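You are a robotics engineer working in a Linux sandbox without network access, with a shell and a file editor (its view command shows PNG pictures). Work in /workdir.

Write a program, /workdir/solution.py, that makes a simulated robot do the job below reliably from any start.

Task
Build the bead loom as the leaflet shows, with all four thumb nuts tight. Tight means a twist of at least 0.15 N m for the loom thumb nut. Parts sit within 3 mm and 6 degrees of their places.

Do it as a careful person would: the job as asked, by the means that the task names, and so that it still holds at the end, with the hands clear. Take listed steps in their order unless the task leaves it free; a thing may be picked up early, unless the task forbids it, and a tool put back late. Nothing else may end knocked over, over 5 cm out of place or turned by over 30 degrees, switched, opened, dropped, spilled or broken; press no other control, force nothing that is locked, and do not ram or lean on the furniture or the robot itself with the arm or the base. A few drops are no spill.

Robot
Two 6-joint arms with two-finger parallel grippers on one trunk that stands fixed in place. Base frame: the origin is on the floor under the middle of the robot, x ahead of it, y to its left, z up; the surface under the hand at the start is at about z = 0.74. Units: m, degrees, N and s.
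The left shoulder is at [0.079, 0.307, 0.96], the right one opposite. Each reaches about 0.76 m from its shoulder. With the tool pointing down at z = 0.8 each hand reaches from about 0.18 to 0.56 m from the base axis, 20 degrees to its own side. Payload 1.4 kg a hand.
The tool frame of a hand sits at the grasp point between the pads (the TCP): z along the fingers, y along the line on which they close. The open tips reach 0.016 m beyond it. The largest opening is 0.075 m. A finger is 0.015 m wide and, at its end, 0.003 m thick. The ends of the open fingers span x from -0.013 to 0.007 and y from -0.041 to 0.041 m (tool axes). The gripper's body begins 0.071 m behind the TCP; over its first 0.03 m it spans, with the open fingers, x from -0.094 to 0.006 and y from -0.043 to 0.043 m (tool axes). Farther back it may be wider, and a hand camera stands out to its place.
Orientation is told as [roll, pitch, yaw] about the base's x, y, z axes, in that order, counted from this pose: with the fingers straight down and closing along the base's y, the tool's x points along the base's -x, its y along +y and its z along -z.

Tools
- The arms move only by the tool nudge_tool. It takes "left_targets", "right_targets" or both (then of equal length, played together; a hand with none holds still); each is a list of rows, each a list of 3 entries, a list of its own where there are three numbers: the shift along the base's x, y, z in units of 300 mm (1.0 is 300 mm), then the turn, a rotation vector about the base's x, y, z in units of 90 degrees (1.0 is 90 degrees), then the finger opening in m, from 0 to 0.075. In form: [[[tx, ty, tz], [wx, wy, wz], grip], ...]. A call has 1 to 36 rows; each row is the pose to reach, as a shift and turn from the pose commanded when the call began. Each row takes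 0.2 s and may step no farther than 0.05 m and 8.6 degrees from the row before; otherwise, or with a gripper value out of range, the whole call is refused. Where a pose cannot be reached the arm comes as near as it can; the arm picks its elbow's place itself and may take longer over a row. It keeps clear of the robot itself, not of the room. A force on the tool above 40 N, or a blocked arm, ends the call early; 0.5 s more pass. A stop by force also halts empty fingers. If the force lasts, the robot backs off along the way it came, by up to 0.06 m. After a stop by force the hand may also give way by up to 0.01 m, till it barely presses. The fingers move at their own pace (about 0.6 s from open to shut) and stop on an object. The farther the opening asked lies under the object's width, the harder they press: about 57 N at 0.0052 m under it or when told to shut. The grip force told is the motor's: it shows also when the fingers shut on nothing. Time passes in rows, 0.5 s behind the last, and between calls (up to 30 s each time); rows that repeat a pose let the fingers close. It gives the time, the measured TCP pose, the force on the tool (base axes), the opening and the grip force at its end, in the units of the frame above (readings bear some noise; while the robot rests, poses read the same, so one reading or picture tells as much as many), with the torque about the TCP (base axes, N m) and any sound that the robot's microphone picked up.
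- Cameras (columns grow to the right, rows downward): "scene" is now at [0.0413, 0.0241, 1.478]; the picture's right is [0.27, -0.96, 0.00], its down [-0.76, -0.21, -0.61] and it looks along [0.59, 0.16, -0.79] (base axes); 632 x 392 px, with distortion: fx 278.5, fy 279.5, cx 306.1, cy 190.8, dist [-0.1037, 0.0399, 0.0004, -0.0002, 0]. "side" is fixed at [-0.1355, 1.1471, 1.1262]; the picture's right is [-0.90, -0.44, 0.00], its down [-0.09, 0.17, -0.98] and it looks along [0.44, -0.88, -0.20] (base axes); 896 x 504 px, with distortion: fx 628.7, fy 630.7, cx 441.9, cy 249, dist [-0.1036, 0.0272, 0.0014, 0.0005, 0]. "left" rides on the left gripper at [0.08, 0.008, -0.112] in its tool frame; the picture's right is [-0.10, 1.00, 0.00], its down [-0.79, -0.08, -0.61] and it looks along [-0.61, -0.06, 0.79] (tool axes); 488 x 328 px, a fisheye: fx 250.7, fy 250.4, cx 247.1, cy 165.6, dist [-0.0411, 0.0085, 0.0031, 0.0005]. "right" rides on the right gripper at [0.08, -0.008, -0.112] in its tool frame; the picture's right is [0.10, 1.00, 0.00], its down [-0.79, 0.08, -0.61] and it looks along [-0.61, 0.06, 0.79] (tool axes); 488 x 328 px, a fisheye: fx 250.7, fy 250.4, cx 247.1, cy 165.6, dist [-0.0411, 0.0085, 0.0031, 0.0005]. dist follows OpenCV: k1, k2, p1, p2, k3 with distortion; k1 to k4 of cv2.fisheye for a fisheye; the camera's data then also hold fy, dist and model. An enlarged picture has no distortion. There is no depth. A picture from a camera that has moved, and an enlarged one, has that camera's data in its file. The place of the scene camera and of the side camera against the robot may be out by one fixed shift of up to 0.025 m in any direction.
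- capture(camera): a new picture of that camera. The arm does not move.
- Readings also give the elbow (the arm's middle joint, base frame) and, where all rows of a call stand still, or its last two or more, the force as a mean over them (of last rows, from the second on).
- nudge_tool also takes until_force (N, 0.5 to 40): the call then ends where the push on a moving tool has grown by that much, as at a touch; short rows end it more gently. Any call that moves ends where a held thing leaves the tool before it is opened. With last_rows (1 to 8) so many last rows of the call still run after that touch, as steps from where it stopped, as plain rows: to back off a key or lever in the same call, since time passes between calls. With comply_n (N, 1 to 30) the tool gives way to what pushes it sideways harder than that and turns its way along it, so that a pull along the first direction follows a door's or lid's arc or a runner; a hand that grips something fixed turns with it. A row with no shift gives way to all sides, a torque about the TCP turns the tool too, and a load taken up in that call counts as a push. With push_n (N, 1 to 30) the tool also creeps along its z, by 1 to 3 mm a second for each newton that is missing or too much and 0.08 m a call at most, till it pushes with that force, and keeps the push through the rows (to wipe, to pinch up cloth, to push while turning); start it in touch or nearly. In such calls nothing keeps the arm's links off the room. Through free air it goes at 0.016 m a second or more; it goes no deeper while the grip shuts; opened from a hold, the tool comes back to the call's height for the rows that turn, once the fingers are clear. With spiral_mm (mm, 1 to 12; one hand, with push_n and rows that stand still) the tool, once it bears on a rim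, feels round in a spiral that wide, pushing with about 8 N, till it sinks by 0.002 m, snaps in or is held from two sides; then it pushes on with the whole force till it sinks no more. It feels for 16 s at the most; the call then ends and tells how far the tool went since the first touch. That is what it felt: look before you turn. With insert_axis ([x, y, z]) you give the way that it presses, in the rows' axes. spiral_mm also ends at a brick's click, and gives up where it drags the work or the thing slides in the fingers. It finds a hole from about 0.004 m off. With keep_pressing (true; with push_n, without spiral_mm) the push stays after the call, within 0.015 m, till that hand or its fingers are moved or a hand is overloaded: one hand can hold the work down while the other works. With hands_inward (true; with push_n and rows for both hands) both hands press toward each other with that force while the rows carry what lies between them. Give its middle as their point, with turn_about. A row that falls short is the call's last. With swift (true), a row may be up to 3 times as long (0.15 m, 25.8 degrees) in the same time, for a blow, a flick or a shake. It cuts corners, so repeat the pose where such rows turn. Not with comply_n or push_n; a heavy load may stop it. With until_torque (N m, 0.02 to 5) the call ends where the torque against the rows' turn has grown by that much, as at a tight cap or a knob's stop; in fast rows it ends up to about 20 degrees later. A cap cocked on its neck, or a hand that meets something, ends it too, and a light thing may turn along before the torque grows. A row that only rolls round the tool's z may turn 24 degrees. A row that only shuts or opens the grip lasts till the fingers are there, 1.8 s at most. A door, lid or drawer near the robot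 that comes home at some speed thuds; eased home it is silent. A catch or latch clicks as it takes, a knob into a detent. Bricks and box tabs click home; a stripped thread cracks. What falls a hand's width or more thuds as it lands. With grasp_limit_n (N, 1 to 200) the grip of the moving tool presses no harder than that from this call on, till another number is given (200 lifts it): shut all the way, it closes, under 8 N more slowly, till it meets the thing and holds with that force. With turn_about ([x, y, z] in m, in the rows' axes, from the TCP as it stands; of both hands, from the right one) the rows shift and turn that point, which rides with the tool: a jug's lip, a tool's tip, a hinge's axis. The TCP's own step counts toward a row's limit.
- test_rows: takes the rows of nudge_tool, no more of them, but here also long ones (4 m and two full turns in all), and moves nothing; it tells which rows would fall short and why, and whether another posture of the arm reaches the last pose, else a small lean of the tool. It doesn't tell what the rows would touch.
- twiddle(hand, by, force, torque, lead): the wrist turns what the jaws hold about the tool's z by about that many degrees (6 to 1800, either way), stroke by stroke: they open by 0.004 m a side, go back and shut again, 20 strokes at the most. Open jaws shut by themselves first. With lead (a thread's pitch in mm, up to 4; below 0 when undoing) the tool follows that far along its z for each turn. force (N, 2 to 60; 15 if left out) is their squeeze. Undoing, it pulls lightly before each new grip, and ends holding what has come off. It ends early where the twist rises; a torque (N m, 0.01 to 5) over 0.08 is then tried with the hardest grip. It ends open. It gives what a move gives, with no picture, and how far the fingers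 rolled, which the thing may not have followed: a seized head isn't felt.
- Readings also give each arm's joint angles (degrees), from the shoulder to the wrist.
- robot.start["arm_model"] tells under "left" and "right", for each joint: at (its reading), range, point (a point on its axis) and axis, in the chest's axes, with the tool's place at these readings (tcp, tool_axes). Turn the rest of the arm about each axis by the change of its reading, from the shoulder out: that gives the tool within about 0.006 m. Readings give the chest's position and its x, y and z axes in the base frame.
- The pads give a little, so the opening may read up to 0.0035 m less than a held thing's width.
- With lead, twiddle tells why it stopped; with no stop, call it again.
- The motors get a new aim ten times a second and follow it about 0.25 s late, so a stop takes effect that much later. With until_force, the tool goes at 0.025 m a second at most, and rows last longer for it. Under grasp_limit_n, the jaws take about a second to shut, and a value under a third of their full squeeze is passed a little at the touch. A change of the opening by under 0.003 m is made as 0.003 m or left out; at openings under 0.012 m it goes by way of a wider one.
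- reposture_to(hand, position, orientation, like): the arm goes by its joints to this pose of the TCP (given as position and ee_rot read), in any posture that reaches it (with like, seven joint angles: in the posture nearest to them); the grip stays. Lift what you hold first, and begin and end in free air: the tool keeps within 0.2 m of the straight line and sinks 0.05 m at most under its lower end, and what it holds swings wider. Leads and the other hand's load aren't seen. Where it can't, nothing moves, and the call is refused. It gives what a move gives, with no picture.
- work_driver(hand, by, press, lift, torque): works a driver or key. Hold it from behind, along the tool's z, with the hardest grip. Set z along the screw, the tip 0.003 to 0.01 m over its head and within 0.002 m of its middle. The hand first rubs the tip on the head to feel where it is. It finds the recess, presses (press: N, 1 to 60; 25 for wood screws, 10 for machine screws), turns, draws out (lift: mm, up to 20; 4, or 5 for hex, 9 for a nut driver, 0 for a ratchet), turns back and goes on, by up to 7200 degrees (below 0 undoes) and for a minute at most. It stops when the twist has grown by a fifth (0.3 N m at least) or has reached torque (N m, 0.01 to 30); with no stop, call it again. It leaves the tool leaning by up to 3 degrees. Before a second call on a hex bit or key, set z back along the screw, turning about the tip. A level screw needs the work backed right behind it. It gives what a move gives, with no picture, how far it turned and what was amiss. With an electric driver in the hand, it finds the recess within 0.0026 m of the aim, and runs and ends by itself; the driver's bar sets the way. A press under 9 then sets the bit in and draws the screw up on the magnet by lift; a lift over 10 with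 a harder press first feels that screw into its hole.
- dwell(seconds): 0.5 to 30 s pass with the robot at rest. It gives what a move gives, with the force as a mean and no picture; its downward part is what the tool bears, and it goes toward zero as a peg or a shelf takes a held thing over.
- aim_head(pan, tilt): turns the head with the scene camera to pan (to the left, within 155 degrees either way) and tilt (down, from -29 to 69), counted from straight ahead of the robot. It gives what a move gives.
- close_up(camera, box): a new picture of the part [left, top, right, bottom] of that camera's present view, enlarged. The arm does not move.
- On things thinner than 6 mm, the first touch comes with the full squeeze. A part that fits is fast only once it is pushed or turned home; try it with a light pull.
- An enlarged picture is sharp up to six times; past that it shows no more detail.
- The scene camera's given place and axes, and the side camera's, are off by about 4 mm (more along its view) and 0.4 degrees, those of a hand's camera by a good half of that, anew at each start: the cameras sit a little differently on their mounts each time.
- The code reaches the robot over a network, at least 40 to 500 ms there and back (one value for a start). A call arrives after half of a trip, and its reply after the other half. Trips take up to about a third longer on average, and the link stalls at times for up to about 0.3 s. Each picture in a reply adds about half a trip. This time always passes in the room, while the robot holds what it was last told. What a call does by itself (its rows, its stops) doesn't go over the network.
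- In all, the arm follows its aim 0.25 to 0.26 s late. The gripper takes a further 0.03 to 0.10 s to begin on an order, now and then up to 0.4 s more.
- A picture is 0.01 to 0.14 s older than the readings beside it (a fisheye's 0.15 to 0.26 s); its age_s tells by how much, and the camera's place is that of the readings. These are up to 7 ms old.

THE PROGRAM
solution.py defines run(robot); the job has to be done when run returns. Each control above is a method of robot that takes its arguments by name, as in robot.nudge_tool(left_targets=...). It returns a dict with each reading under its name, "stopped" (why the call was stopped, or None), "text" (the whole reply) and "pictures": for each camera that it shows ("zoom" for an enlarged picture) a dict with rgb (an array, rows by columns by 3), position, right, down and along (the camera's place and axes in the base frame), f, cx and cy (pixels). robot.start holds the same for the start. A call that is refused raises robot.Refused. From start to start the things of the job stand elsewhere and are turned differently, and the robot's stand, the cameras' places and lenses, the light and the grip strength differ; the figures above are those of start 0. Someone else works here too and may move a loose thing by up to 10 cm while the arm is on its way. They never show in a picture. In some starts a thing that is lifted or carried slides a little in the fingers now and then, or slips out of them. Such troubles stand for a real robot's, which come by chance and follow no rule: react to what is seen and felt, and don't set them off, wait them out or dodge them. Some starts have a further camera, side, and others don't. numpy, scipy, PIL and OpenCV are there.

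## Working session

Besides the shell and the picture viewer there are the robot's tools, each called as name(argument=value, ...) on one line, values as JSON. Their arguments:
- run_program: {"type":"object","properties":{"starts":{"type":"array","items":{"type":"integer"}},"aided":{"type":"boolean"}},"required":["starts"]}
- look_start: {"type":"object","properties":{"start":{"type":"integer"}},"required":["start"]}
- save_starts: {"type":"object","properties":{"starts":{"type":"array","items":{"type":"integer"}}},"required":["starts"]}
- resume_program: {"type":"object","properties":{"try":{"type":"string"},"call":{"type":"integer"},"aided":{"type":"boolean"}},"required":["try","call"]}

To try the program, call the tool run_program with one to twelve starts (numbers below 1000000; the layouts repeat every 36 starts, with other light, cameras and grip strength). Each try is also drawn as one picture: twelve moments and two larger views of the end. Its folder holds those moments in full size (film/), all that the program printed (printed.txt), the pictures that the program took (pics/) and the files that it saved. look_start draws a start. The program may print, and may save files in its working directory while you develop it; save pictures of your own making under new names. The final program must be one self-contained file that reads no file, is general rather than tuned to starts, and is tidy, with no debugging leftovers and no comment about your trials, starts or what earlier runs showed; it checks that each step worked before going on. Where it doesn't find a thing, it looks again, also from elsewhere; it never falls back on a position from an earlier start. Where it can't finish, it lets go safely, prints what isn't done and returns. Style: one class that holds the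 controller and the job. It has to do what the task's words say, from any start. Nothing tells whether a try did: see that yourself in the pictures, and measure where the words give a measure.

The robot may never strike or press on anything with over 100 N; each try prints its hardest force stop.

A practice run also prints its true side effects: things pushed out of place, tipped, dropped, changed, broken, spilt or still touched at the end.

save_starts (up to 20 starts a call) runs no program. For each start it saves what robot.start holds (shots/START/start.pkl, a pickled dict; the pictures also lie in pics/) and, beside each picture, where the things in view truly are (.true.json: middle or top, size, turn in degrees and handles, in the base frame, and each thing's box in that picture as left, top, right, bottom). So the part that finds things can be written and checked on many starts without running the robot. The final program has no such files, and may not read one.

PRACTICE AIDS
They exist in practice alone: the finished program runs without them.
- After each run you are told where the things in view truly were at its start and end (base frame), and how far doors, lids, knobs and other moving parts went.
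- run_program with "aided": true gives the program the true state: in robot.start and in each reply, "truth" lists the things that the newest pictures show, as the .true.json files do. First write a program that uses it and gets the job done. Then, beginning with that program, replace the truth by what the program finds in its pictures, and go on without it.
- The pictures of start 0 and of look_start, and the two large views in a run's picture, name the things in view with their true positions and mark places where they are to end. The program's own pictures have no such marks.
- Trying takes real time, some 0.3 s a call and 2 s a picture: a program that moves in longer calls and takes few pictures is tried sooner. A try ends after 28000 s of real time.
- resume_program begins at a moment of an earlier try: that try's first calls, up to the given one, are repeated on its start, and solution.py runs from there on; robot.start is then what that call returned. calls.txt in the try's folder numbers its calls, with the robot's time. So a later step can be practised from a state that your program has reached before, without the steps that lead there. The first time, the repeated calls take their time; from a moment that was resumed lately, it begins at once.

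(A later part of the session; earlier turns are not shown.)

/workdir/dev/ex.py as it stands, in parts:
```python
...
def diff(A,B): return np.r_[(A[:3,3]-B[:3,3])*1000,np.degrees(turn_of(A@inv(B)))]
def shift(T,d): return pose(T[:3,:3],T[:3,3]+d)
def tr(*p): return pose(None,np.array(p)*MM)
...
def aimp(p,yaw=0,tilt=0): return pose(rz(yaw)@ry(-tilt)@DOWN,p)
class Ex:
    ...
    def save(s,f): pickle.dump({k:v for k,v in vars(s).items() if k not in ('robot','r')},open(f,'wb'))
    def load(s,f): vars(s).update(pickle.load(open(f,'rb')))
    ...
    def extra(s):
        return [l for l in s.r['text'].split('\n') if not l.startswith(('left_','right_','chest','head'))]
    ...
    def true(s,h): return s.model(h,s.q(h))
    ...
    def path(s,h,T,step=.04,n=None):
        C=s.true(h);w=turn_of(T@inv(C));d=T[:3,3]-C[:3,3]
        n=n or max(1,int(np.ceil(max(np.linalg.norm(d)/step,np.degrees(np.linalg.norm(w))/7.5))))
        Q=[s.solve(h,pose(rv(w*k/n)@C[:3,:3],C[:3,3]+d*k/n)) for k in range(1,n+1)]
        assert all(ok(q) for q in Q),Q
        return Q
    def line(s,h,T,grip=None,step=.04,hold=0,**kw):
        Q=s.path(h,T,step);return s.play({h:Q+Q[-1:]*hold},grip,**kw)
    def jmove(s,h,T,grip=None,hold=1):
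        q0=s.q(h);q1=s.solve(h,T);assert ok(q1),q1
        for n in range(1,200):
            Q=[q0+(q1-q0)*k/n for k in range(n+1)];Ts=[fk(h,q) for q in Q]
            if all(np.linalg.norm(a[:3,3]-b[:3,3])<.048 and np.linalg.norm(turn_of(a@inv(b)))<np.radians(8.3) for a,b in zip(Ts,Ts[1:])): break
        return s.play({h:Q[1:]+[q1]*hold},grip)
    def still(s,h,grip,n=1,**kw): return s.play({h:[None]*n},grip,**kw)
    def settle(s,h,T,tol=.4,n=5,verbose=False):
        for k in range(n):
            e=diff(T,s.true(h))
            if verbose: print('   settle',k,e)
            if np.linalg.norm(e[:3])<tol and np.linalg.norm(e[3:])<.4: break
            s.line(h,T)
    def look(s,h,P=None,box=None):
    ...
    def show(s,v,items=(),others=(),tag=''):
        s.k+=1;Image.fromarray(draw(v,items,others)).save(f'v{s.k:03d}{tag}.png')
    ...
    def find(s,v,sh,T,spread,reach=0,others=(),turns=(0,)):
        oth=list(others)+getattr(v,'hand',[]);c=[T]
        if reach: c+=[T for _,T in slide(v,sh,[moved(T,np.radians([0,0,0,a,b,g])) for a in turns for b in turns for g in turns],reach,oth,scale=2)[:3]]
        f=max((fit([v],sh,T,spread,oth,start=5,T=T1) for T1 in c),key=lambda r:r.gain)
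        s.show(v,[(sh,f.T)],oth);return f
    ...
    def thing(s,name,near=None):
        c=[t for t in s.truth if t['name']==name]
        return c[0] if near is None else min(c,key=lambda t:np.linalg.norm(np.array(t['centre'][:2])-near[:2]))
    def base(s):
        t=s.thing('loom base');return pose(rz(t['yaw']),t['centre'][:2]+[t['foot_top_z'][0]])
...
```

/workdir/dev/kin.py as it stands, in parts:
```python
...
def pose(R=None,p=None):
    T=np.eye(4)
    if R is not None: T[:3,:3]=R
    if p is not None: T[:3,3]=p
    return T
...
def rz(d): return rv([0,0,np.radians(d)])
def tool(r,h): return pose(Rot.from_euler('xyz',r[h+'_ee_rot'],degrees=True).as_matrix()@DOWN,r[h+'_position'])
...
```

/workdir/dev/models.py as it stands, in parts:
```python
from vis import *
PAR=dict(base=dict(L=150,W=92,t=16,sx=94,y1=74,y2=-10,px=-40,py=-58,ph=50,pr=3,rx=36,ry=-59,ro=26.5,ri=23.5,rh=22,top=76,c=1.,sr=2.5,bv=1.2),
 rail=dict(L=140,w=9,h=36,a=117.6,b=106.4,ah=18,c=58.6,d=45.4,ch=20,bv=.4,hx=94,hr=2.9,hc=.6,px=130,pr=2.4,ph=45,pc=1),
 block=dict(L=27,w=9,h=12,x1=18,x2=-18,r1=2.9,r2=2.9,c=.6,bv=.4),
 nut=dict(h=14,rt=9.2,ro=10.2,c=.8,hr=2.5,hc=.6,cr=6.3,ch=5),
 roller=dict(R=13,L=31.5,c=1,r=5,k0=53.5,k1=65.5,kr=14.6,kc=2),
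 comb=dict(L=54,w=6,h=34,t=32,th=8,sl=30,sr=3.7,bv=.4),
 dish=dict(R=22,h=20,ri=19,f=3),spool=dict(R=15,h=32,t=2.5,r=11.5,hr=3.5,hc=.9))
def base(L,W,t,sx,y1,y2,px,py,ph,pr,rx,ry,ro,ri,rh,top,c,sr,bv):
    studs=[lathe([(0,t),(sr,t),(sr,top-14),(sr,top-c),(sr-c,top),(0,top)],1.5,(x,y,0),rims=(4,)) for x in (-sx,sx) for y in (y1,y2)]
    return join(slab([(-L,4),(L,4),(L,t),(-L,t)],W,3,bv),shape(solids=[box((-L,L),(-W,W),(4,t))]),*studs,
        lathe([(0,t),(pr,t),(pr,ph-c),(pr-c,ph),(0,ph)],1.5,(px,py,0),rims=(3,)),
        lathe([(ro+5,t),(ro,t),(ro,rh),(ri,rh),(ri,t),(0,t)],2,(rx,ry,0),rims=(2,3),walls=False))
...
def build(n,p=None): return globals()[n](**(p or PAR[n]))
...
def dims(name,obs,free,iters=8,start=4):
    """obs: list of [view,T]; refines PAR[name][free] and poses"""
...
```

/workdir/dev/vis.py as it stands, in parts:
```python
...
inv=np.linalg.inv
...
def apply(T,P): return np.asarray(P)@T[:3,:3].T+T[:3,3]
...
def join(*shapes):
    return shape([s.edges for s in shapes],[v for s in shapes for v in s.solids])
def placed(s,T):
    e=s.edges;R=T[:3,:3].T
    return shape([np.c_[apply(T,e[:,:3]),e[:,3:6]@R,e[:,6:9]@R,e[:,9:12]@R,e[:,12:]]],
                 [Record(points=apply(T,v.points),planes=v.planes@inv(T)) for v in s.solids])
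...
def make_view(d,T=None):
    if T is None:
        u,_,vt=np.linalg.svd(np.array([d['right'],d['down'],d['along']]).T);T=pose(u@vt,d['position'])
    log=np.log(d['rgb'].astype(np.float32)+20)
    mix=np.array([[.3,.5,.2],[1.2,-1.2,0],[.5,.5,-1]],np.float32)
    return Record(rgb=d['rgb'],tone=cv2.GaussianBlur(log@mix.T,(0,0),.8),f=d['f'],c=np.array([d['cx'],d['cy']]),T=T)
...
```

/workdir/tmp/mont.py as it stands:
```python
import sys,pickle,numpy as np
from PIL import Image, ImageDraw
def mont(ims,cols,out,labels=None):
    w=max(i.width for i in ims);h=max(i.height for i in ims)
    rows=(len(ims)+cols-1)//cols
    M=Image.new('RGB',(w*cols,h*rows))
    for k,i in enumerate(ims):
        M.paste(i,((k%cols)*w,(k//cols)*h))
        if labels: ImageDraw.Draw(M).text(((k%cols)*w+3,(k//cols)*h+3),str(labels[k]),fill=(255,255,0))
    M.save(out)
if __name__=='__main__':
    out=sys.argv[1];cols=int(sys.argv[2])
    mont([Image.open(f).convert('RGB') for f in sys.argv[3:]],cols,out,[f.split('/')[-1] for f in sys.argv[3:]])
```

View /workdir/runs/010_start0/film.png

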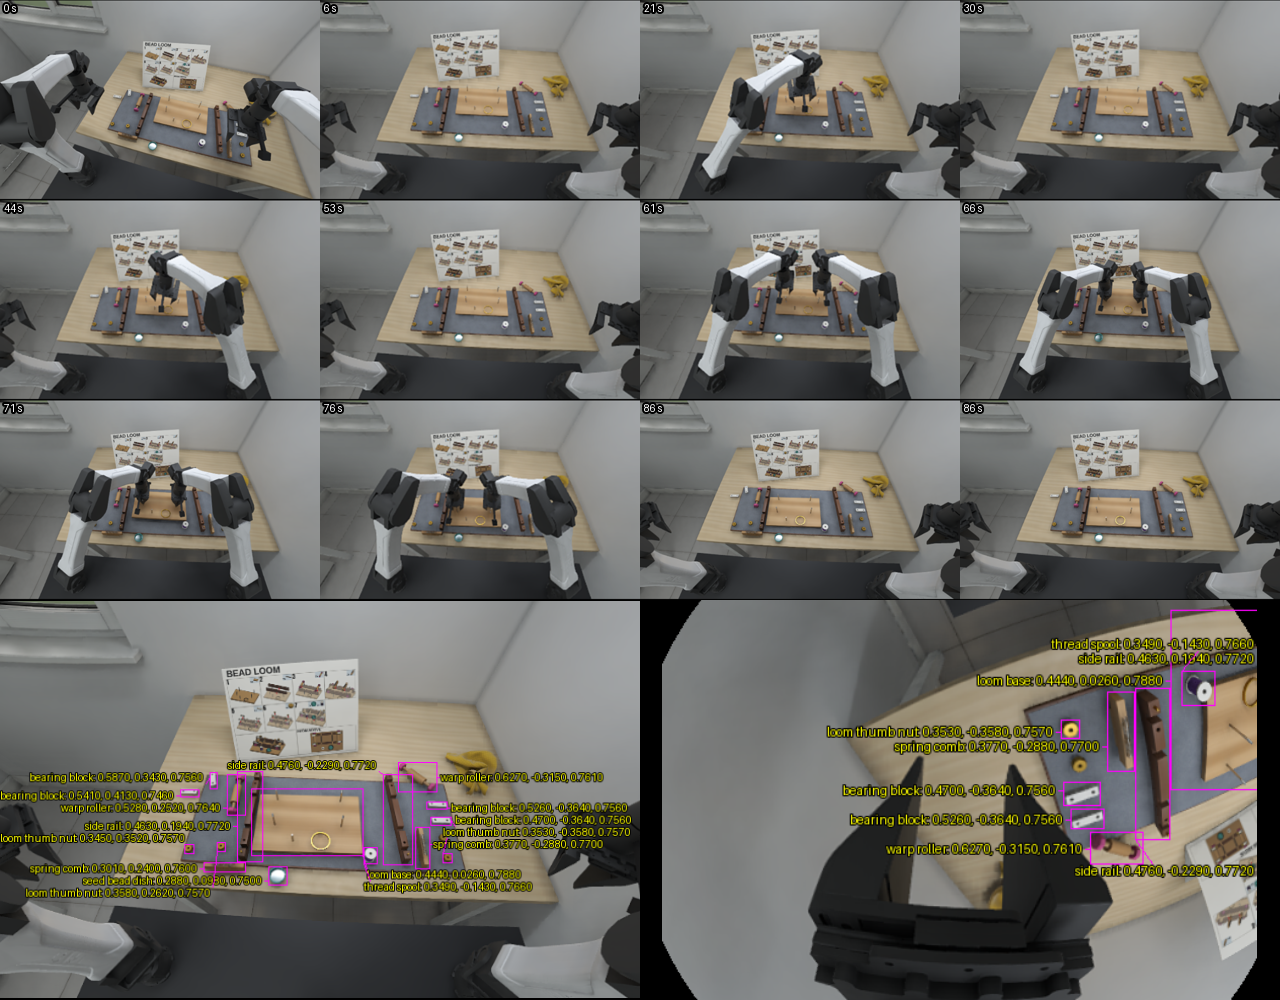

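```bash
cd /workdir
cat >> dev/ex.py <<'E'
    def part(s,kind,near):
        t=s.thing(dict(rail='side rail',block='bearing block',nut='loom thumb nut',roller='warp roller',comb='spring comb',dish='seed bead dish',spool='thread spool')[kind],np.array(near))
        return pose(rz(t['yaw']+90*(kind in('roller','comb'))),t['centre'][:2]+[t['centre'][2] if kind=='roller' else t['foot_top_z'][0]])
    def around(s,h,T,x=(-30,30),y=(-30,30),z=(0,20)):
        return s.look(h,apply(T,np.array([(a,b,c) for a in x for b in y for c in z])*MM))
    def pick(s,h,kind,T,G,opening,**kw):
        sh=build(kind);H=shift(T@G,[0,0,.045]);s.jmove(h,shift(H,[0,0,.07]),grip=opening);s.line(h,H,hold=1)
        v=s.look(h,box=[120,0,370,200]);f=s.find(v,sh,T,[.004,.004,.002,.015,.015,.05 if kind in('rail','block','comb','roller') else .001],20)
        print('pick sees',kind,round(f.score,2),diff(f.T,T));T=f.T
        s.line(h,T@G,step=.015);s.settle(h,T@G,1,2);print(' at',diff(s.true(h),T@G),s.r[h+'_wrist_force'])
        s.still(h,0.,**kw);print(' grip',s.r[h+'_grip_width'],s.r[h+'_grip_force'],s.r[h+'_wrist_force'])
        s.held=inv(s.true(h))@T;s.held[1,3]=0
        s.line(h,shift(s.true(h),[0,0,.13]));print(' lifted',s.r[h+'_grip_width'],s.r[h+'_wrist_force'])
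    def hover(s,h,kind,goal,world,Tb,up,box=[90,0,400,190]):
        sh=build(kind);H=shift(goal,[0,0,up])@inv(s.held)
        s.line(h,H,hold=1);v=s.look(h,box=box);P=v.tool@s.held
        f=s.find(v,sh,P,[.002,.002,.002,.02,.02,.02]);print('held',round(f.score,2),diff(f.T,P));s.held=inv(v.tool)@f.T
        g=s.find(v,world,Tb,[.003]*3+[.01]*3,15,placed(sh,f.T).solids);print('world',round(g.score,2),diff(g.T,Tb))
        return g.T
    def state(s,h,goal,tag=''):
        print(tag,'part',diff(s.true(h)@s.held,goal),'F',s.r[h+'_wrist_force'],s.r[h+'_moment'],s.r[h+'_grip_width'],[e for e in s.extra() if 'allow' not in e])
E
cat > solution.py <<'E'
import sys
sys.path.insert(0,'/workdir/dev')
from ex import *
def run(robot):
    s=Ex(robot);s.load('/workdir/runs/010_start0/state.pkl');Tb=s.base();h='left'
    T=s.part('rail',[.46,.19]);s.pick(h,'rail',T,aimp([0,0,.036],0,10),.04)
    rel=tr(0,-10,16);goal=Tb@rel
    s.jmove(h,shift(goal,[0,0,.11])@inv(s.held));world=build('base')
    Tb=s.hover(h,'rail',goal,world,Tb,.072);goal=Tb@rel
    Tb=s.hover(h,'rail',goal,world,Tb,.066);goal=Tb@rel
    s.settle(h,shift(goal,[0,0,.063])@inv(s.held),.8,4);s.state(h,goal,'above')
    s.show(s.look('scene',apply(Tb,np.array([[-160,-40,20],[160,40,130]])*MM)),[(build('rail'),s.true(h)@s.held)])
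    for z in (.05,.03,.01,-.003):
        s.line(h,shift(goal,[0,0,z])@inv(s.held),step=.004,until_force=6);s.state(h,goal,f'down {z}')
        if s.r['stopped']: break
    s.show(s.look('scene',apply(Tb,np.array([[-160,-40,20],[160,40,130]])*MM)),[(build('rail'),s.true(h)@s.held)])
    print(s.thing('side rail',goal[:3,3]),s.thing('loom base'))
    s.Tb=Tb;s.save('state.pkl');print('calls',s.n)
E
```

```text
(no output)
```

resume_program(try="010_start0", call=45, aided=true)

```text
start 0: the program ran to its end; ended at 115 s after 18 calls; force stops 0; side effects: loom rail is still touched; picture: runs/011_start0/film.png
truly, at the start (base frame, m): loom base middle [0.513, -0.018, 0.788], turned -90.0 degrees; side rail middle [0.463, 0.194, 0.772], turned 0.0 degrees; warp roller middle [0.528, 0.252, 0.764], turned -90.0 degrees; spring comb middle [0.301, 0.24, 0.76], turned -178.0 degrees; side rail middle [0.476, -0.229, 0.772], turned -175.0 degrees; warp roller middle [0.627, -0.315, 0.761], turned -50.0 degrees; spring comb middle [0.377, -0.288, 0.77], turned -90.0 degrees; bearing block middle [0.541, 0.413, 0.746], turned 92.0 degrees; bearing block middle [0.587, 0.343, 0.756], turned -162.0 degrees; bearing block middle [0.47, -0.364, 0.756], turned -90.0 degrees; bearing block middle [0.526, -0.364, 0.756], turned -90.0 degrees; thread spool middle [0.365, -0.146, 0.766], turned -11.0 degrees; seed bead dish middle [0.288, 0.098, 0.75], turned -58.0 degrees; loom thumb nut middle [0.345, 0.352, 0.757], turned -59.0 degrees; loom thumb nut middle [0.358, 0.262, 0.757], turned 79.0 degrees; loom thumb nut middle [0.353, -0.358, 0.757], turned 0.0 degrees
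truly, at the end (base frame, m): loom base middle [0.444, 0.026, 0.788], turned -89.0 degrees; side rail middle [0.431, 0.026, 0.789], turned -89.0 degrees; warp roller middle [0.528, 0.252, 0.764], turned -90.0 degrees; spring comb middle [0.301, 0.24, 0.76], turned -178.0 degrees; side rail middle [0.476, -0.229, 0.772], turned -175.0 degrees; warp roller middle [0.627, -0.315, 0.761], turned -50.0 degrees; spring comb middle [0.377, -0.288, 0.77], turned -90.0 degrees; bearing block middle [0.541, 0.413, 0.746], turned 92.0 degrees; bearing block middle [0.587, 0.343, 0.756], turned -162.0 degrees; bearing block middle [0.47, -0.364, 0.756], turned -90.0 degrees; bearing block middle [0.526, -0.364, 0.756], turned -90.0 degrees; thread spool middle [0.349, -0.143, 0.766], turned 7.0 degrees; seed bead dish middle [0.288, 0.098, 0.75], turned -58.0 degrees; loom thumb nut middle [0.345, 0.352, 0.757], turned -59.0 degrees; loom thumb nut middle [0.358, 0.262, 0.757], turned 79.0 degrees; loom thumb nut middle [0.353, -0.358, 0.757], turned 0.0 degrees
pick sees rail 0.6 [ 0.25  1.44 -1.26  0.04  0.53  0.15]
 at [-0.36 -0.41 -0.03  0.09 -0.02  0.12] [-3.6, -0.2, 0.3]
 grip 0.0173 57.3 [-0.9, 0.3, 0.2]
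 lifted 0.0173 [-2.1, 1.1, -2.4]
held 0.49 [-0.05  0.04 -0.39 -0.1   0.05  0.06]
world 0.54 [-1.78 -1.    0.82 -0.22 -0.74 -0.04]
held 0.5 [-0.03  0.03 -0.15  0.06  0.09 -0.  ]
world 0.54 [-0.1  -0.02  0.19 -0.03 -0.3  -0.03]
above part [-0.06 -0.44 63.17  0.3  -0.08 -0.17] F [1.4, -0.8, -0.8] [0.03, -0.01, -0.01] 0.0173 ['t: 105.9']
down 0.05 part [-0.21 -1.14 51.76 -0.08 -0.4  -0.21] F [2.0, -0.7, -0.5] [-0.01, 0.03, 0.01] 0.0173 ['t: 108.4']
down 0.03 part [ 0.57 -0.1  35.08 -0.28 -0.62  0.24] F [-1.0, 0.1, -0.7] [-0.02, -0.01, 0.01] 0.0173 ['t: 110.5']
down 0.01 part [-0.    0.17  9.29  0.09 -0.11  0.23] F [-0.3, -0.4, -0.8] [-0.02, 0.01, 0.02] 0.0173 ['t: 112.7']
down -0.003 part [ 0.21 -0.08  0.07 -0.01 -0.01  0.11] F [-0.1, -0.4, 1.1] [0.21, 0.01, 0.03] 0.0173 ['t: 114.4']
{'name': 'side rail', 'centre': [0.431, 0.026, 0.789], 'size': [0.28, 0.018, 0.045], 'yaw': -89.0, 'tilt': 1, 'foot_top_z': [0.766, 0.812]} {'name': 'loom base', 'centre': [0.444, 0.026, 0.788], 'size': [0.3, 0.184, 0.076], 'yaw': -89.0, 'tilt': 0, 'foot_top_z': [0.75, 0.826]}
calls 63
```

```bash
cd /workdir; cat runs/011_start0/printed.txt | cut -c1-300;python3 tmp/mont.py tmp/a.png 3 runs/011_start0/v*.png
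```

```text
pick sees rail 0.6 [ 0.25  1.44 -1.26  0.04  0.53  0.15]
 at [-0.36 -0.41 -0.03  0.09 -0.02  0.12] [-3.6, -0.2, 0.3]
 grip 0.0173 57.3 [-0.9, 0.3, 0.2]
 lifted 0.0173 [-2.1, 1.1, -2.4]
held 0.49 [-0.05  0.04 -0.39 -0.1   0.05  0.06]
world 0.54 [-1.78 -1.    0.82 -0.22 -0.74 -0.04]
held 0.5 [-0.03  0.03 -0.15  0.06  0.09 -0.  ]
world 0.54 [-0.1  -0.02  0.19 -0.03 -0.3  -0.03]
above part [-0.06 -0.44 63.17  0.3  -0.08 -0.17] F [1.4, -0.8, -0.8] [0.03, -0.01, -0.01] 0.0173 ['t: 105.9']
down 0.05 part [-0.21 -1.14 51.76 -0.08 -0.4  -0.21] F [2.0, -0.7, -0.5] [-0.01, 0.03, 0.01] 0.0173 ['t: 108.4']
down 0.03 part [ 0.57 -0.1  35.08 -0.28 -0.62  0.24] F [-1.0, 0.1, -0.7] [-0.02, -0.01, 0.01] 0.0173 ['t: 110.5']
down 0.01 part [-0.    0.17  9.29  0.09 -0.11  0.23] F [-0.3, -0.4, -0.8] [-0.02, 0.01, 0.02] 0.0173 ['t: 112.7']
down -0.003 part [ 0.21 -0.08  0.07 -0.01 -0.01  0.11] F [-0.1, -0.4, 1.1] [0.21, 0.01, 0.03] 0.0173 ['t: 114.4']
{'name': 'side rail', 'centre': [0.431, 0.026, 0.789], 'size': [0.28, 0.018, 0.045], 'yaw': -89.0, 'tilt': 1, 'foot_top_z': [0.766, 0.812]} {'name': 'loom base', 'centre': [0.444, 0.026, 0.788], 'size': [0.3, 0.184, 0.076], 'yaw': -89.0, 'tilt': 0, 'foot_top_z': [0.75, 0.826]}
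calls 63
```

View /workdir/tmp/a.png

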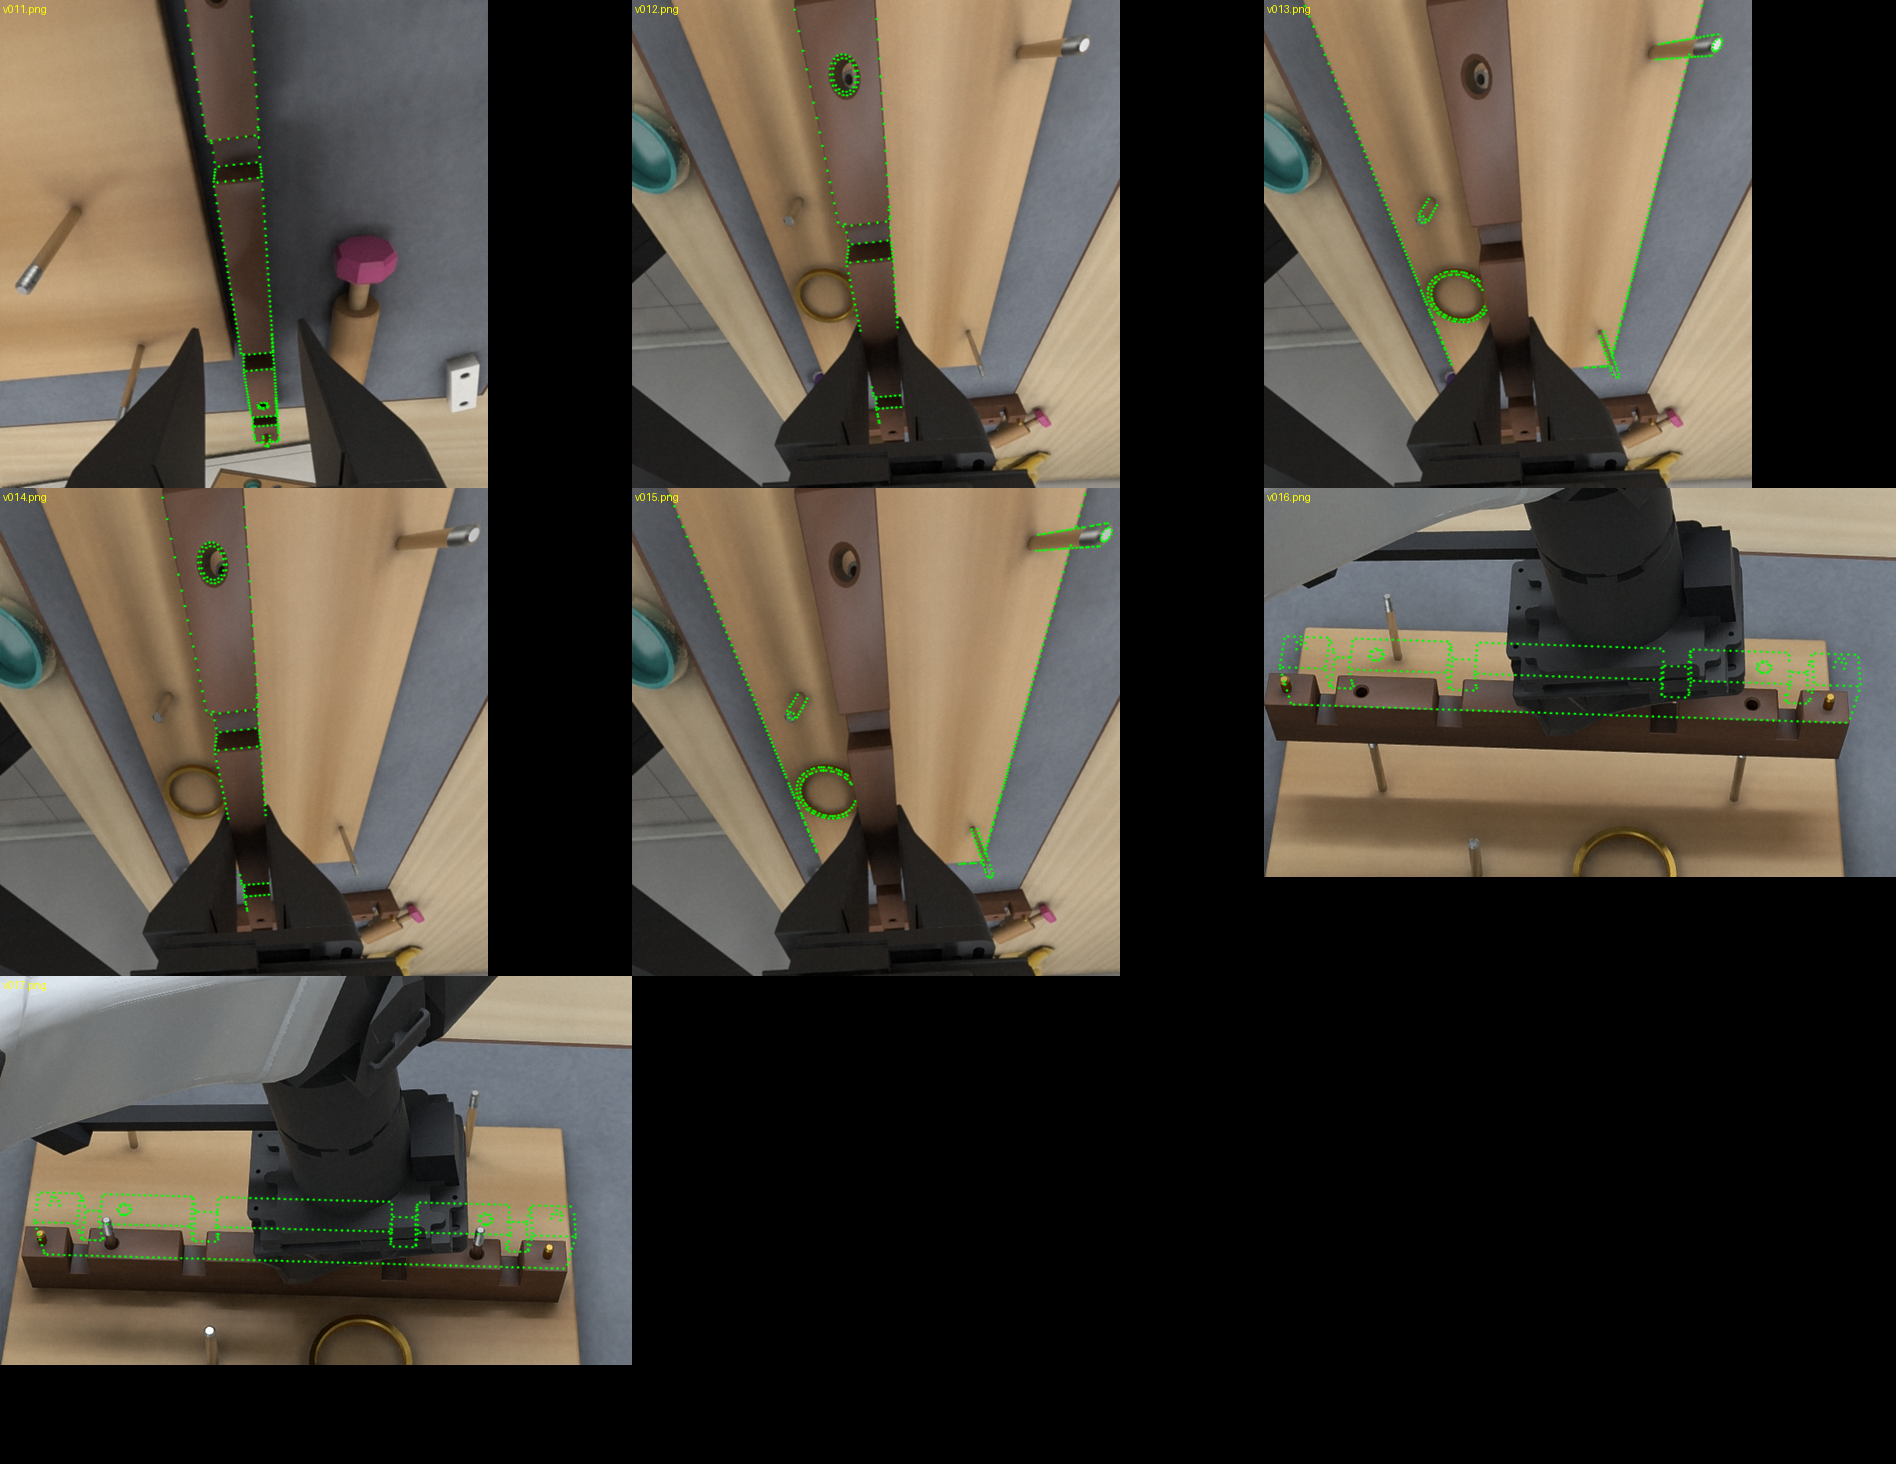

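```bash
cd /workdir; export OMP_NUM_THREADS=1 OPENBLAS_NUM_THREADS=1; cat > tmp/d2.py <<'E'
import sys,pickle;sys.path[:0]=['dev','tmp']
from ex import *
from mont import *
D=pickle.load(open('tmp/kin.pkl','rb'))
obs=[]
for (st,h),O in D.items():
    pics=[p for p in pickle.load(open(f'runs/006_start{st}/pics.pkl','rb')) if p[0]=='kin '+h]
    for p,o in list(zip(pics,O))[::3]:
        if o[4]>.5: obs.append([make_view(p[1]),o[6]])
print(len(obs))
for y in (0,-2):
    PAR['base'].update(y1=74+y,y2=-10+y)
    dims('base',obs,['W','sx','y1','y2','px','py','ph','rx','ry','ro','ri','rh','top'],iters=4,start=2)
E
time python3 tmp/d2.py
```

```text
69Traceback (most recent call last):
  File "/workdir/tmp/d2.py", line 13, in <module>
    dims('base',obs,['W','sx','y1','y2','px','py','ph','rx','ry','ro','ri','rh','top'],iters=4,start=2)
    ~~~~^^^^^^^^^^^^^^^^^^^^^^^^^^^^^^^^^^^^^^^^^^^^^^^^^^^^^^^^^^^^^^^^^^^^^^^^^^^^^^^^^^^^^^^^^^^^^^^
  File "/workdir/dev/models.py", line 50, in dims
    v=o[0];o[1]=T=fit([v],s,o[1],[.01]*3+[.05]*3,start=sigma).T
                  ~~~^^^^^^^^^^^^^^^^^^^^^^^^^^^^^^^^^^^^^^^^
  File "/workdir/dev/vis.py", line 115, in fit
    for scatter in [start]*(start>2)+[min(start,2.),0,0]:
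                   ~~~~~~~^^~~~~~~~~
TypeError: can't multiply sequence by non-int of type 'numpy.bool'

real	0m12.244s
user	0m1.447s
sys	0m10.700s
```

```bash
cd /workdir; export OMP_NUM_THREADS=1 OPENBLAS_NUM_THREADS=1; sed -i 's/\[start\]\*(start>2)/[start]*int(start>2)/' dev/vis.py; time python3 tmp/d2.py; python3 - <<'E'
import sys;sys.path[:0]=['dev','tmp']
from PIL import Image
a=Image.open('runs/011_start0/v015.png').crop((330,0,488,130)).resize((790,650),Image.BICUBIC)
b=Image.open('runs/011_start0/v015.png').crop((90,150,248,280)).resize((790,650),Image.BICUBIC)
from mont import *
mont([a,b],2,'tmp/a.png')
E
```

```text
69
base W=92.04(0.05) sx=94.01(0.03) y1=71.96(0.08) y2=-11.95(0.08) px=-39.89(0.07) py=-59.93(0.09) ph=52.56(0.23) rx=36.08(0.04) ry=-59.93(0.07) ro=26.40(0.03) ri=23.38(0.03) rh=22.50(0.09) top=77.26(0.16)
base W=92.04(0.05) sx=93.99(0.03) y1=71.91(0.08) y2=-11.98(0.08) px=-39.88(0.07) py=-59.96(0.09) ph=52.61(0.23) rx=36.08(0.04) ry=-59.95(0.07) ro=26.40(0.03) ri=23.37(0.03) rh=22.54(0.09) top=77.26(0.16)
real	0m39.272s
user	0m36.120s
sys	0m3.129s
```

View /workdir/tmp/a.png

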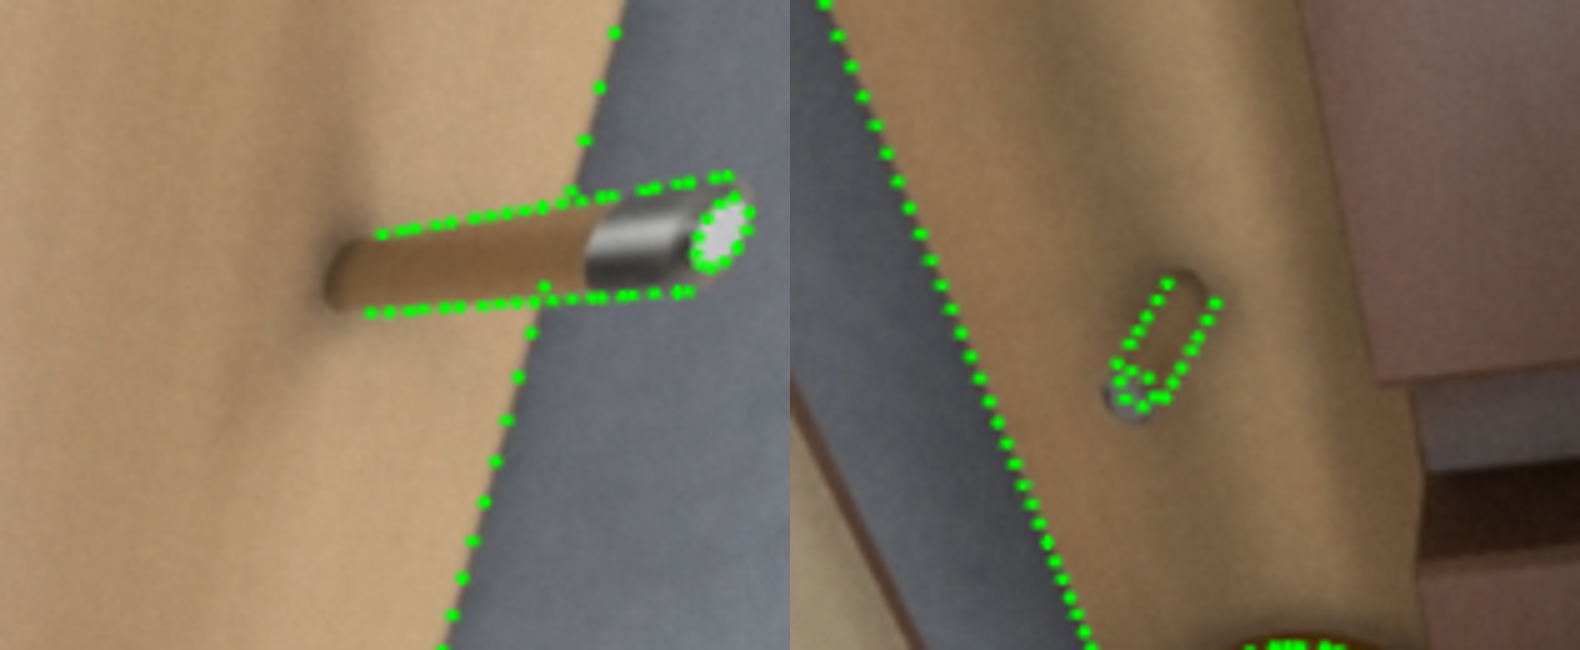

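```bash
cd /workdir; export OMP_NUM_THREADS=1 OPENBLAS_NUM_THREADS=1; sed -i 's/y1=74,y2=-10,px=-40,py=-58,ph=50,pr=3,rx=36,ry=-59,ro=26.5,ri=23.5,rh=22,top=76/y1=72,y2=-12,px=-40,py=-60,ph=52,pr=3,rx=36,ry=-60,ro=26.4,ri=23.4,rh=22,top=76/' dev/models.py; sed -i 's/def base(L,W,t,/def base(b0,L,W,t,/; s/slab(\[(-L,4),(L,4),/slab([(-L,b0),(L,b0),/; s/base=dict(L=150/base=dict(b0=4,L=150/' dev/models.py
python3 - <<'E'
s=open('tmp/d2.py').read()
s=s[:s.index('for y in')]+"dims('base',obs,['b0','W','t','bv','ph','rh','c','sr','pr'],iters=6,start=2)\n"
open('tmp/d2.py','w').write(s)
E
python3 tmp/d2.py
cat > solution.py <<'E'
import sys
sys.path.insert(0,'/workdir/dev')
from ex import *
def run(robot):
    s=Ex(robot);s.load('/workdir/runs/011_start0/state.pkl');Tb=s.base();h='left'
    s.still(h,.03);s.line(h,shift(s.true(h),[0,0,.1]))
    world=join(build('base'),placed(build('rail'),tr(0,-12,16)))
    T=s.part('block',[.541,.413]);T=T@pose(rz(180));s.pick(h,'block',T,aimp([-.003,0,.0175],0,15),.04)
    rel=tr(-112,-12,52);goal=Tb@rel
    s.jmove(h,shift(goal,[0,0,.08])@inv(s.held))
    Tb=s.hover(h,'block',goal,world,Tb,.034,[150,20,340,200]);goal=Tb@rel
    Tb=s.hover(h,'block',goal,world,Tb,.029,[150,20,340,200]);goal=Tb@rel
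    s.settle(h,shift(goal,[0,0,.027])@inv(s.held),.8,4);s.state(h,goal,'above')
    for z in (.014,-.003):
        s.line(h,shift(goal,[0,0,z])@inv(s.held),step=.004,until_force=6);s.state(h,goal,f'down {z}')
        if s.r['stopped']: break
    s.still(h,.03);s.line(h,shift(s.true(h),[0,0,.1]))
    world=join(world,placed(build('block'),rel))
    T=s.part('nut',[.358,.262]);T[:3,:3]=rz(-30);s.pick(h,'nut',T,aimp([0,0,.0175],0,0),.04)
    rel=tr(-94,-12,64);goal=Tb@rel;goal[:3,:3]=rz(-30)
    s.jmove(h,shift(goal,[0,0,.08])@inv(s.held))
    for up in (.022,.017):
        Tb=s.hover(h,'nut',goal,world,Tb,up,[150,20,340,200]);goal=Tb@rel;goal[:3,:3]=rz(-30)
    s.settle(h,shift(goal,[0,0,.015])@inv(s.held),.8,4);s.state(h,goal,'above')
    s.line(h,shift(goal,[0,0,.002])@inv(s.held),step=.002,until_force=5);s.state(h,goal,'down')
    s.show(s.look(h,box=[190,90,300,200]))
    print(s.thing('loom thumb nut',goal[:3,3]),s.thing('bearing block',goal[:3,3]))
    s.Tb=Tb;s.goal=goal;s.save('state.pkl');print('calls',s.n)
E
```

```text
69
base b0=2.83(0.16) W=91.78(0.03) t=14.45(0.15) bv=-0.20(0.12) ph=51.39(0.26) rh=21.34(0.15) c=0.98(0.06) sr=2.33(0.02) pr=2.97(0.04)
```

resume_program(try="011_start0", call=63, aided=true)

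```text
start 0: the program ran to its end; ended at 169 s after 37 calls; force stops 0; side effects: loom nut is still touched; picture: runs/012_start0/film.png
truly, at the start (base frame, m): loom base middle [0.513, -0.018, 0.788], turned -90.0 degrees; side rail middle [0.463, 0.194, 0.772], turned 0.0 degrees; warp roller middle [0.528, 0.252, 0.764], turned -90.0 degrees; spring comb middle [0.301, 0.24, 0.76], turned -178.0 degrees; side rail middle [0.476, -0.229, 0.772], turned -175.0 degrees; warp roller middle [0.627, -0.315, 0.761], turned -50.0 degrees; spring comb middle [0.377, -0.288, 0.77], turned -90.0 degrees; bearing block middle [0.541, 0.413, 0.746], turned 92.0 degrees; bearing block middle [0.587, 0.343, 0.756], turned -162.0 degrees; bearing block middle [0.47, -0.364, 0.756], turned -90.0 degrees; bearing block middle [0.526, -0.364, 0.756], turned -90.0 degrees; thread spool middle [0.365, -0.146, 0.766], turned -11.0 degrees; seed bead dish middle [0.288, 0.098, 0.75], turned -58.0 degrees; loom thumb nut middle [0.345, 0.352, 0.757], turned -59.0 degrees; loom thumb nut middle [0.358, 0.262, 0.757], turned 79.0 degrees; loom thumb nut middle [0.353, -0.358, 0.757], turned 0.0 degrees
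truly, at the end (base frame, m): loom base middle [0.444, 0.026, 0.788], turned -89.0 degrees; side rail middle [0.432, 0.026, 0.788], turned -89.0 degrees; warp roller middle [0.528, 0.252, 0.764], turned -90.0 degrees; spring comb middle [0.301, 0.24, 0.76], turned -178.0 degrees; side rail middle [0.476, -0.229, 0.772], turned -175.0 degrees; warp roller middle [0.627, -0.315, 0.761], turned -50.0 degrees; spring comb middle [0.377, -0.288, 0.77], turned -90.0 degrees; bearing block middle [0.43, 0.138, 0.808], turned 90.0 degrees; bearing block middle [0.587, 0.343, 0.756], turned -162.0 degrees; bearing block middle [0.47, -0.364, 0.756], turned -90.0 degrees; bearing block middle [0.526, -0.364, 0.756], turned -90.0 degrees; thread spool middle [0.349, -0.143, 0.766], turned 7.0 degrees; seed bead dish middle [0.288, 0.098, 0.75], turned -58.0 degrees; loom thumb nut middle [0.345, 0.352, 0.757], turned -59.0 degrees; loom thumb nut middle [0.432, 0.12, 0.833], turned 79.0 degrees; loom thumb nut middle [0.353, -0.358, 0.757], turned 0.0 degrees
pick sees block 0.56 [-0.44  4.   -2.2   0.24  0.02 -0.29]
 at [-0.03 -1.72  0.52 -0.37 -0.01 -0.14] [-1.0, -1.4, 1.7]
 grip 0.017 56.6 [-0.3, -1.0, 0.3]
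 lifted 0.017 [2.3, 0.1, 0.5]
held 0.54 [-0.02  0.24 -0.14  0.66  0.05 -0.03]
world 0.54 [-1.02  1.06 -1.84  0.58  0.46 -0.17]
held 0.56 [0.02 0.19 0.16 0.16 0.01 0.04]
world 0.55 [-0.03 -0.05 -0.16  0.14  0.04 -0.01]
above part [-0.46  0.35 26.69  0.24 -0.09  0.12] F [0.4, 0.1, 0.1] [0.0, 0.02, -0.03] 0.017 ['t: 138.8']
down 0.014 part [ 0.41 -1.9  14.84 -0.16  0.08 -0.14] F [-0.5, 0.0, 0.4] [0.0, 0.02, -0.01] 0.017 ['t: 140.4']
down -0.003 part [ 0.62 -1.07 -0.21 -0.15 -0.1  -0.18] F [1.1, -0.4, 2.7] [-0.06, 0.01, -0.03] 0.017 ['t: 142.3']
pick sees nut 0.54 [-1.58  3.68  0.82 -0.05 -0.07  0.  ]
 at [-0.55  0.2  -0.52  0.05  0.25 -0.26] [-2.7, 0.2, 0.1]
 grip 0.0192 56.8 [-0.1, 0.5, 2.1]
 lifted 0.0192 [-0.3, -0.3, -1.6]
held 0.48 [-0.39  0.44  2.64  0.09 -0.16  0.  ]
world 0.56 [ 0.26  0.04  0.71 -0.18  0.2   0.12]
held 0.49 [-0.58  0.54  1.14  0.26  0.07  0.  ]
world 0.56 [ 0.22  0.56 -0.05 -0.07  0.07  0.07]
above part [-0.15  0.73 16.44 -0.14  0.09  0.22] F [-4.2, 2.5, 3.0] [0.01, -0.06, 0.03] 0.0192 ['t: 166.6']
STOP 99 nudge_tool stopped in row 6 (left hand): the force on the tool changed by as much as was asked; the commanded pose now lies on the row's line, as far along as the tool got
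down part [-1.05  1.08 17.47  0.05  0.22  0.12] F [-0.6, -0.3, -0.5] [0.0, -0.02, -0.02] 0.0192 ['t: 168.7', "stopped in row 6 (left hand): the force on the tool changed by as much as was asked; the commanded pose now lies on the row's line, as far along as the tool got"]
{'name': 'loom thumb nut', 'centre': [0.432, 0.12, 0.833], 'size': [0.021, 0.02, 0.014], 'yaw': 79.0, 'tilt': 1, 'foot_top_z': [0.826, 0.84]} {'name': 'bearing block', 'centre': [0.43, 0.138, 0.808], 'size': [0.054, 0.018, 0.012], 'yaw': 90.0, 'tilt': 0, 'foot_top_z': [0.802, 0.814]}
calls 100
```

```bash
cd /workdir; cat runs/012_start0/printed.txt | cut -c1-300;cd runs/012_start0; python3 ../../tmp/mont.py ../../tmp/a.png 3 $(ls v*.png | sed -n '1p;4p;5p;6p;9p;11p')
```

```text
pick sees block 0.56 [-0.44  4.   -2.2   0.24  0.02 -0.29]
 at [-0.03 -1.72  0.52 -0.37 -0.01 -0.14] [-1.0, -1.4, 1.7]
 grip 0.017 56.6 [-0.3, -1.0, 0.3]
 lifted 0.017 [2.3, 0.1, 0.5]
held 0.54 [-0.02  0.24 -0.14  0.66  0.05 -0.03]
world 0.54 [-1.02  1.06 -1.84  0.58  0.46 -0.17]
held 0.56 [0.02 0.19 0.16 0.16 0.01 0.04]
world 0.55 [-0.03 -0.05 -0.16  0.14  0.04 -0.01]
above part [-0.46  0.35 26.69  0.24 -0.09  0.12] F [0.4, 0.1, 0.1] [0.0, 0.02, -0.03] 0.017 ['t: 138.8']
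down 0.014 part [ 0.41 -1.9  14.84 -0.16  0.08 -0.14] F [-0.5, 0.0, 0.4] [0.0, 0.02, -0.01] 0.017 ['t: 140.4']
down -0.003 part [ 0.62 -1.07 -0.21 -0.15 -0.1  -0.18] F [1.1, -0.4, 2.7] [-0.06, 0.01, -0.03] 0.017 ['t: 142.3']
pick sees nut 0.54 [-1.58  3.68  0.82 -0.05 -0.07  0.  ]
 at [-0.55  0.2  -0.52  0.05  0.25 -0.26] [-2.7, 0.2, 0.1]
 grip 0.0192 56.8 [-0.1, 0.5, 2.1]
 lifted 0.0192 [-0.3, -0.3, -1.6]
held 0.48 [-0.39  0.44  2.64  0.09 -0.16  0.  ]
world 0.56 [ 0.26  0.04  0.71 -0.18  0.2   0.12]
held 0.49 [-0.58  0.54  1.14  0.26  0.07  0.  ]
world 0.56 [ 0.22  0.56 -0.05 -0.07  0.07  0.07]
above part [-0.15  0.73 16.44 -0.14  0.09  0.22] F [-4.2, 2.5, 3.0] [0.01, -0.06, 0.03] 0.0192 ['t: 166.6']
STOP 99 nudge_tool stopped in row 6 (left hand): the force on the tool changed by as much as was asked; the commanded pose now lies on the row's line, as far along as the tool got
down part [-1.05  1.08 17.47  0.05  0.22  0.12] F [-0.6, -0.3, -0.5] [0.0, -0.02, -0.02] 0.0192 ['t: 168.7', "stopped in row 6 (left hand): the force on the tool changed by as much as was asked; the commanded pose now lies on the row's line, as far along as the tool got"]
{'name': 'loom thumb nut', 'centre': [0.432, 0.12, 0.833], 'size': [0.021, 0.02, 0.014], 'yaw': 79.0, 'tilt': 1, 'foot_top_z': [0.826, 0.84]} {'name': 'bearing block', 'centre': [0.43, 0.138, 0.808], 'size': [0.054, 0.018, 0.012], 'yaw': 90.0, 'tilt': 0, 'foot_top_z': [0.802, 0.814]}
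calls 100
```

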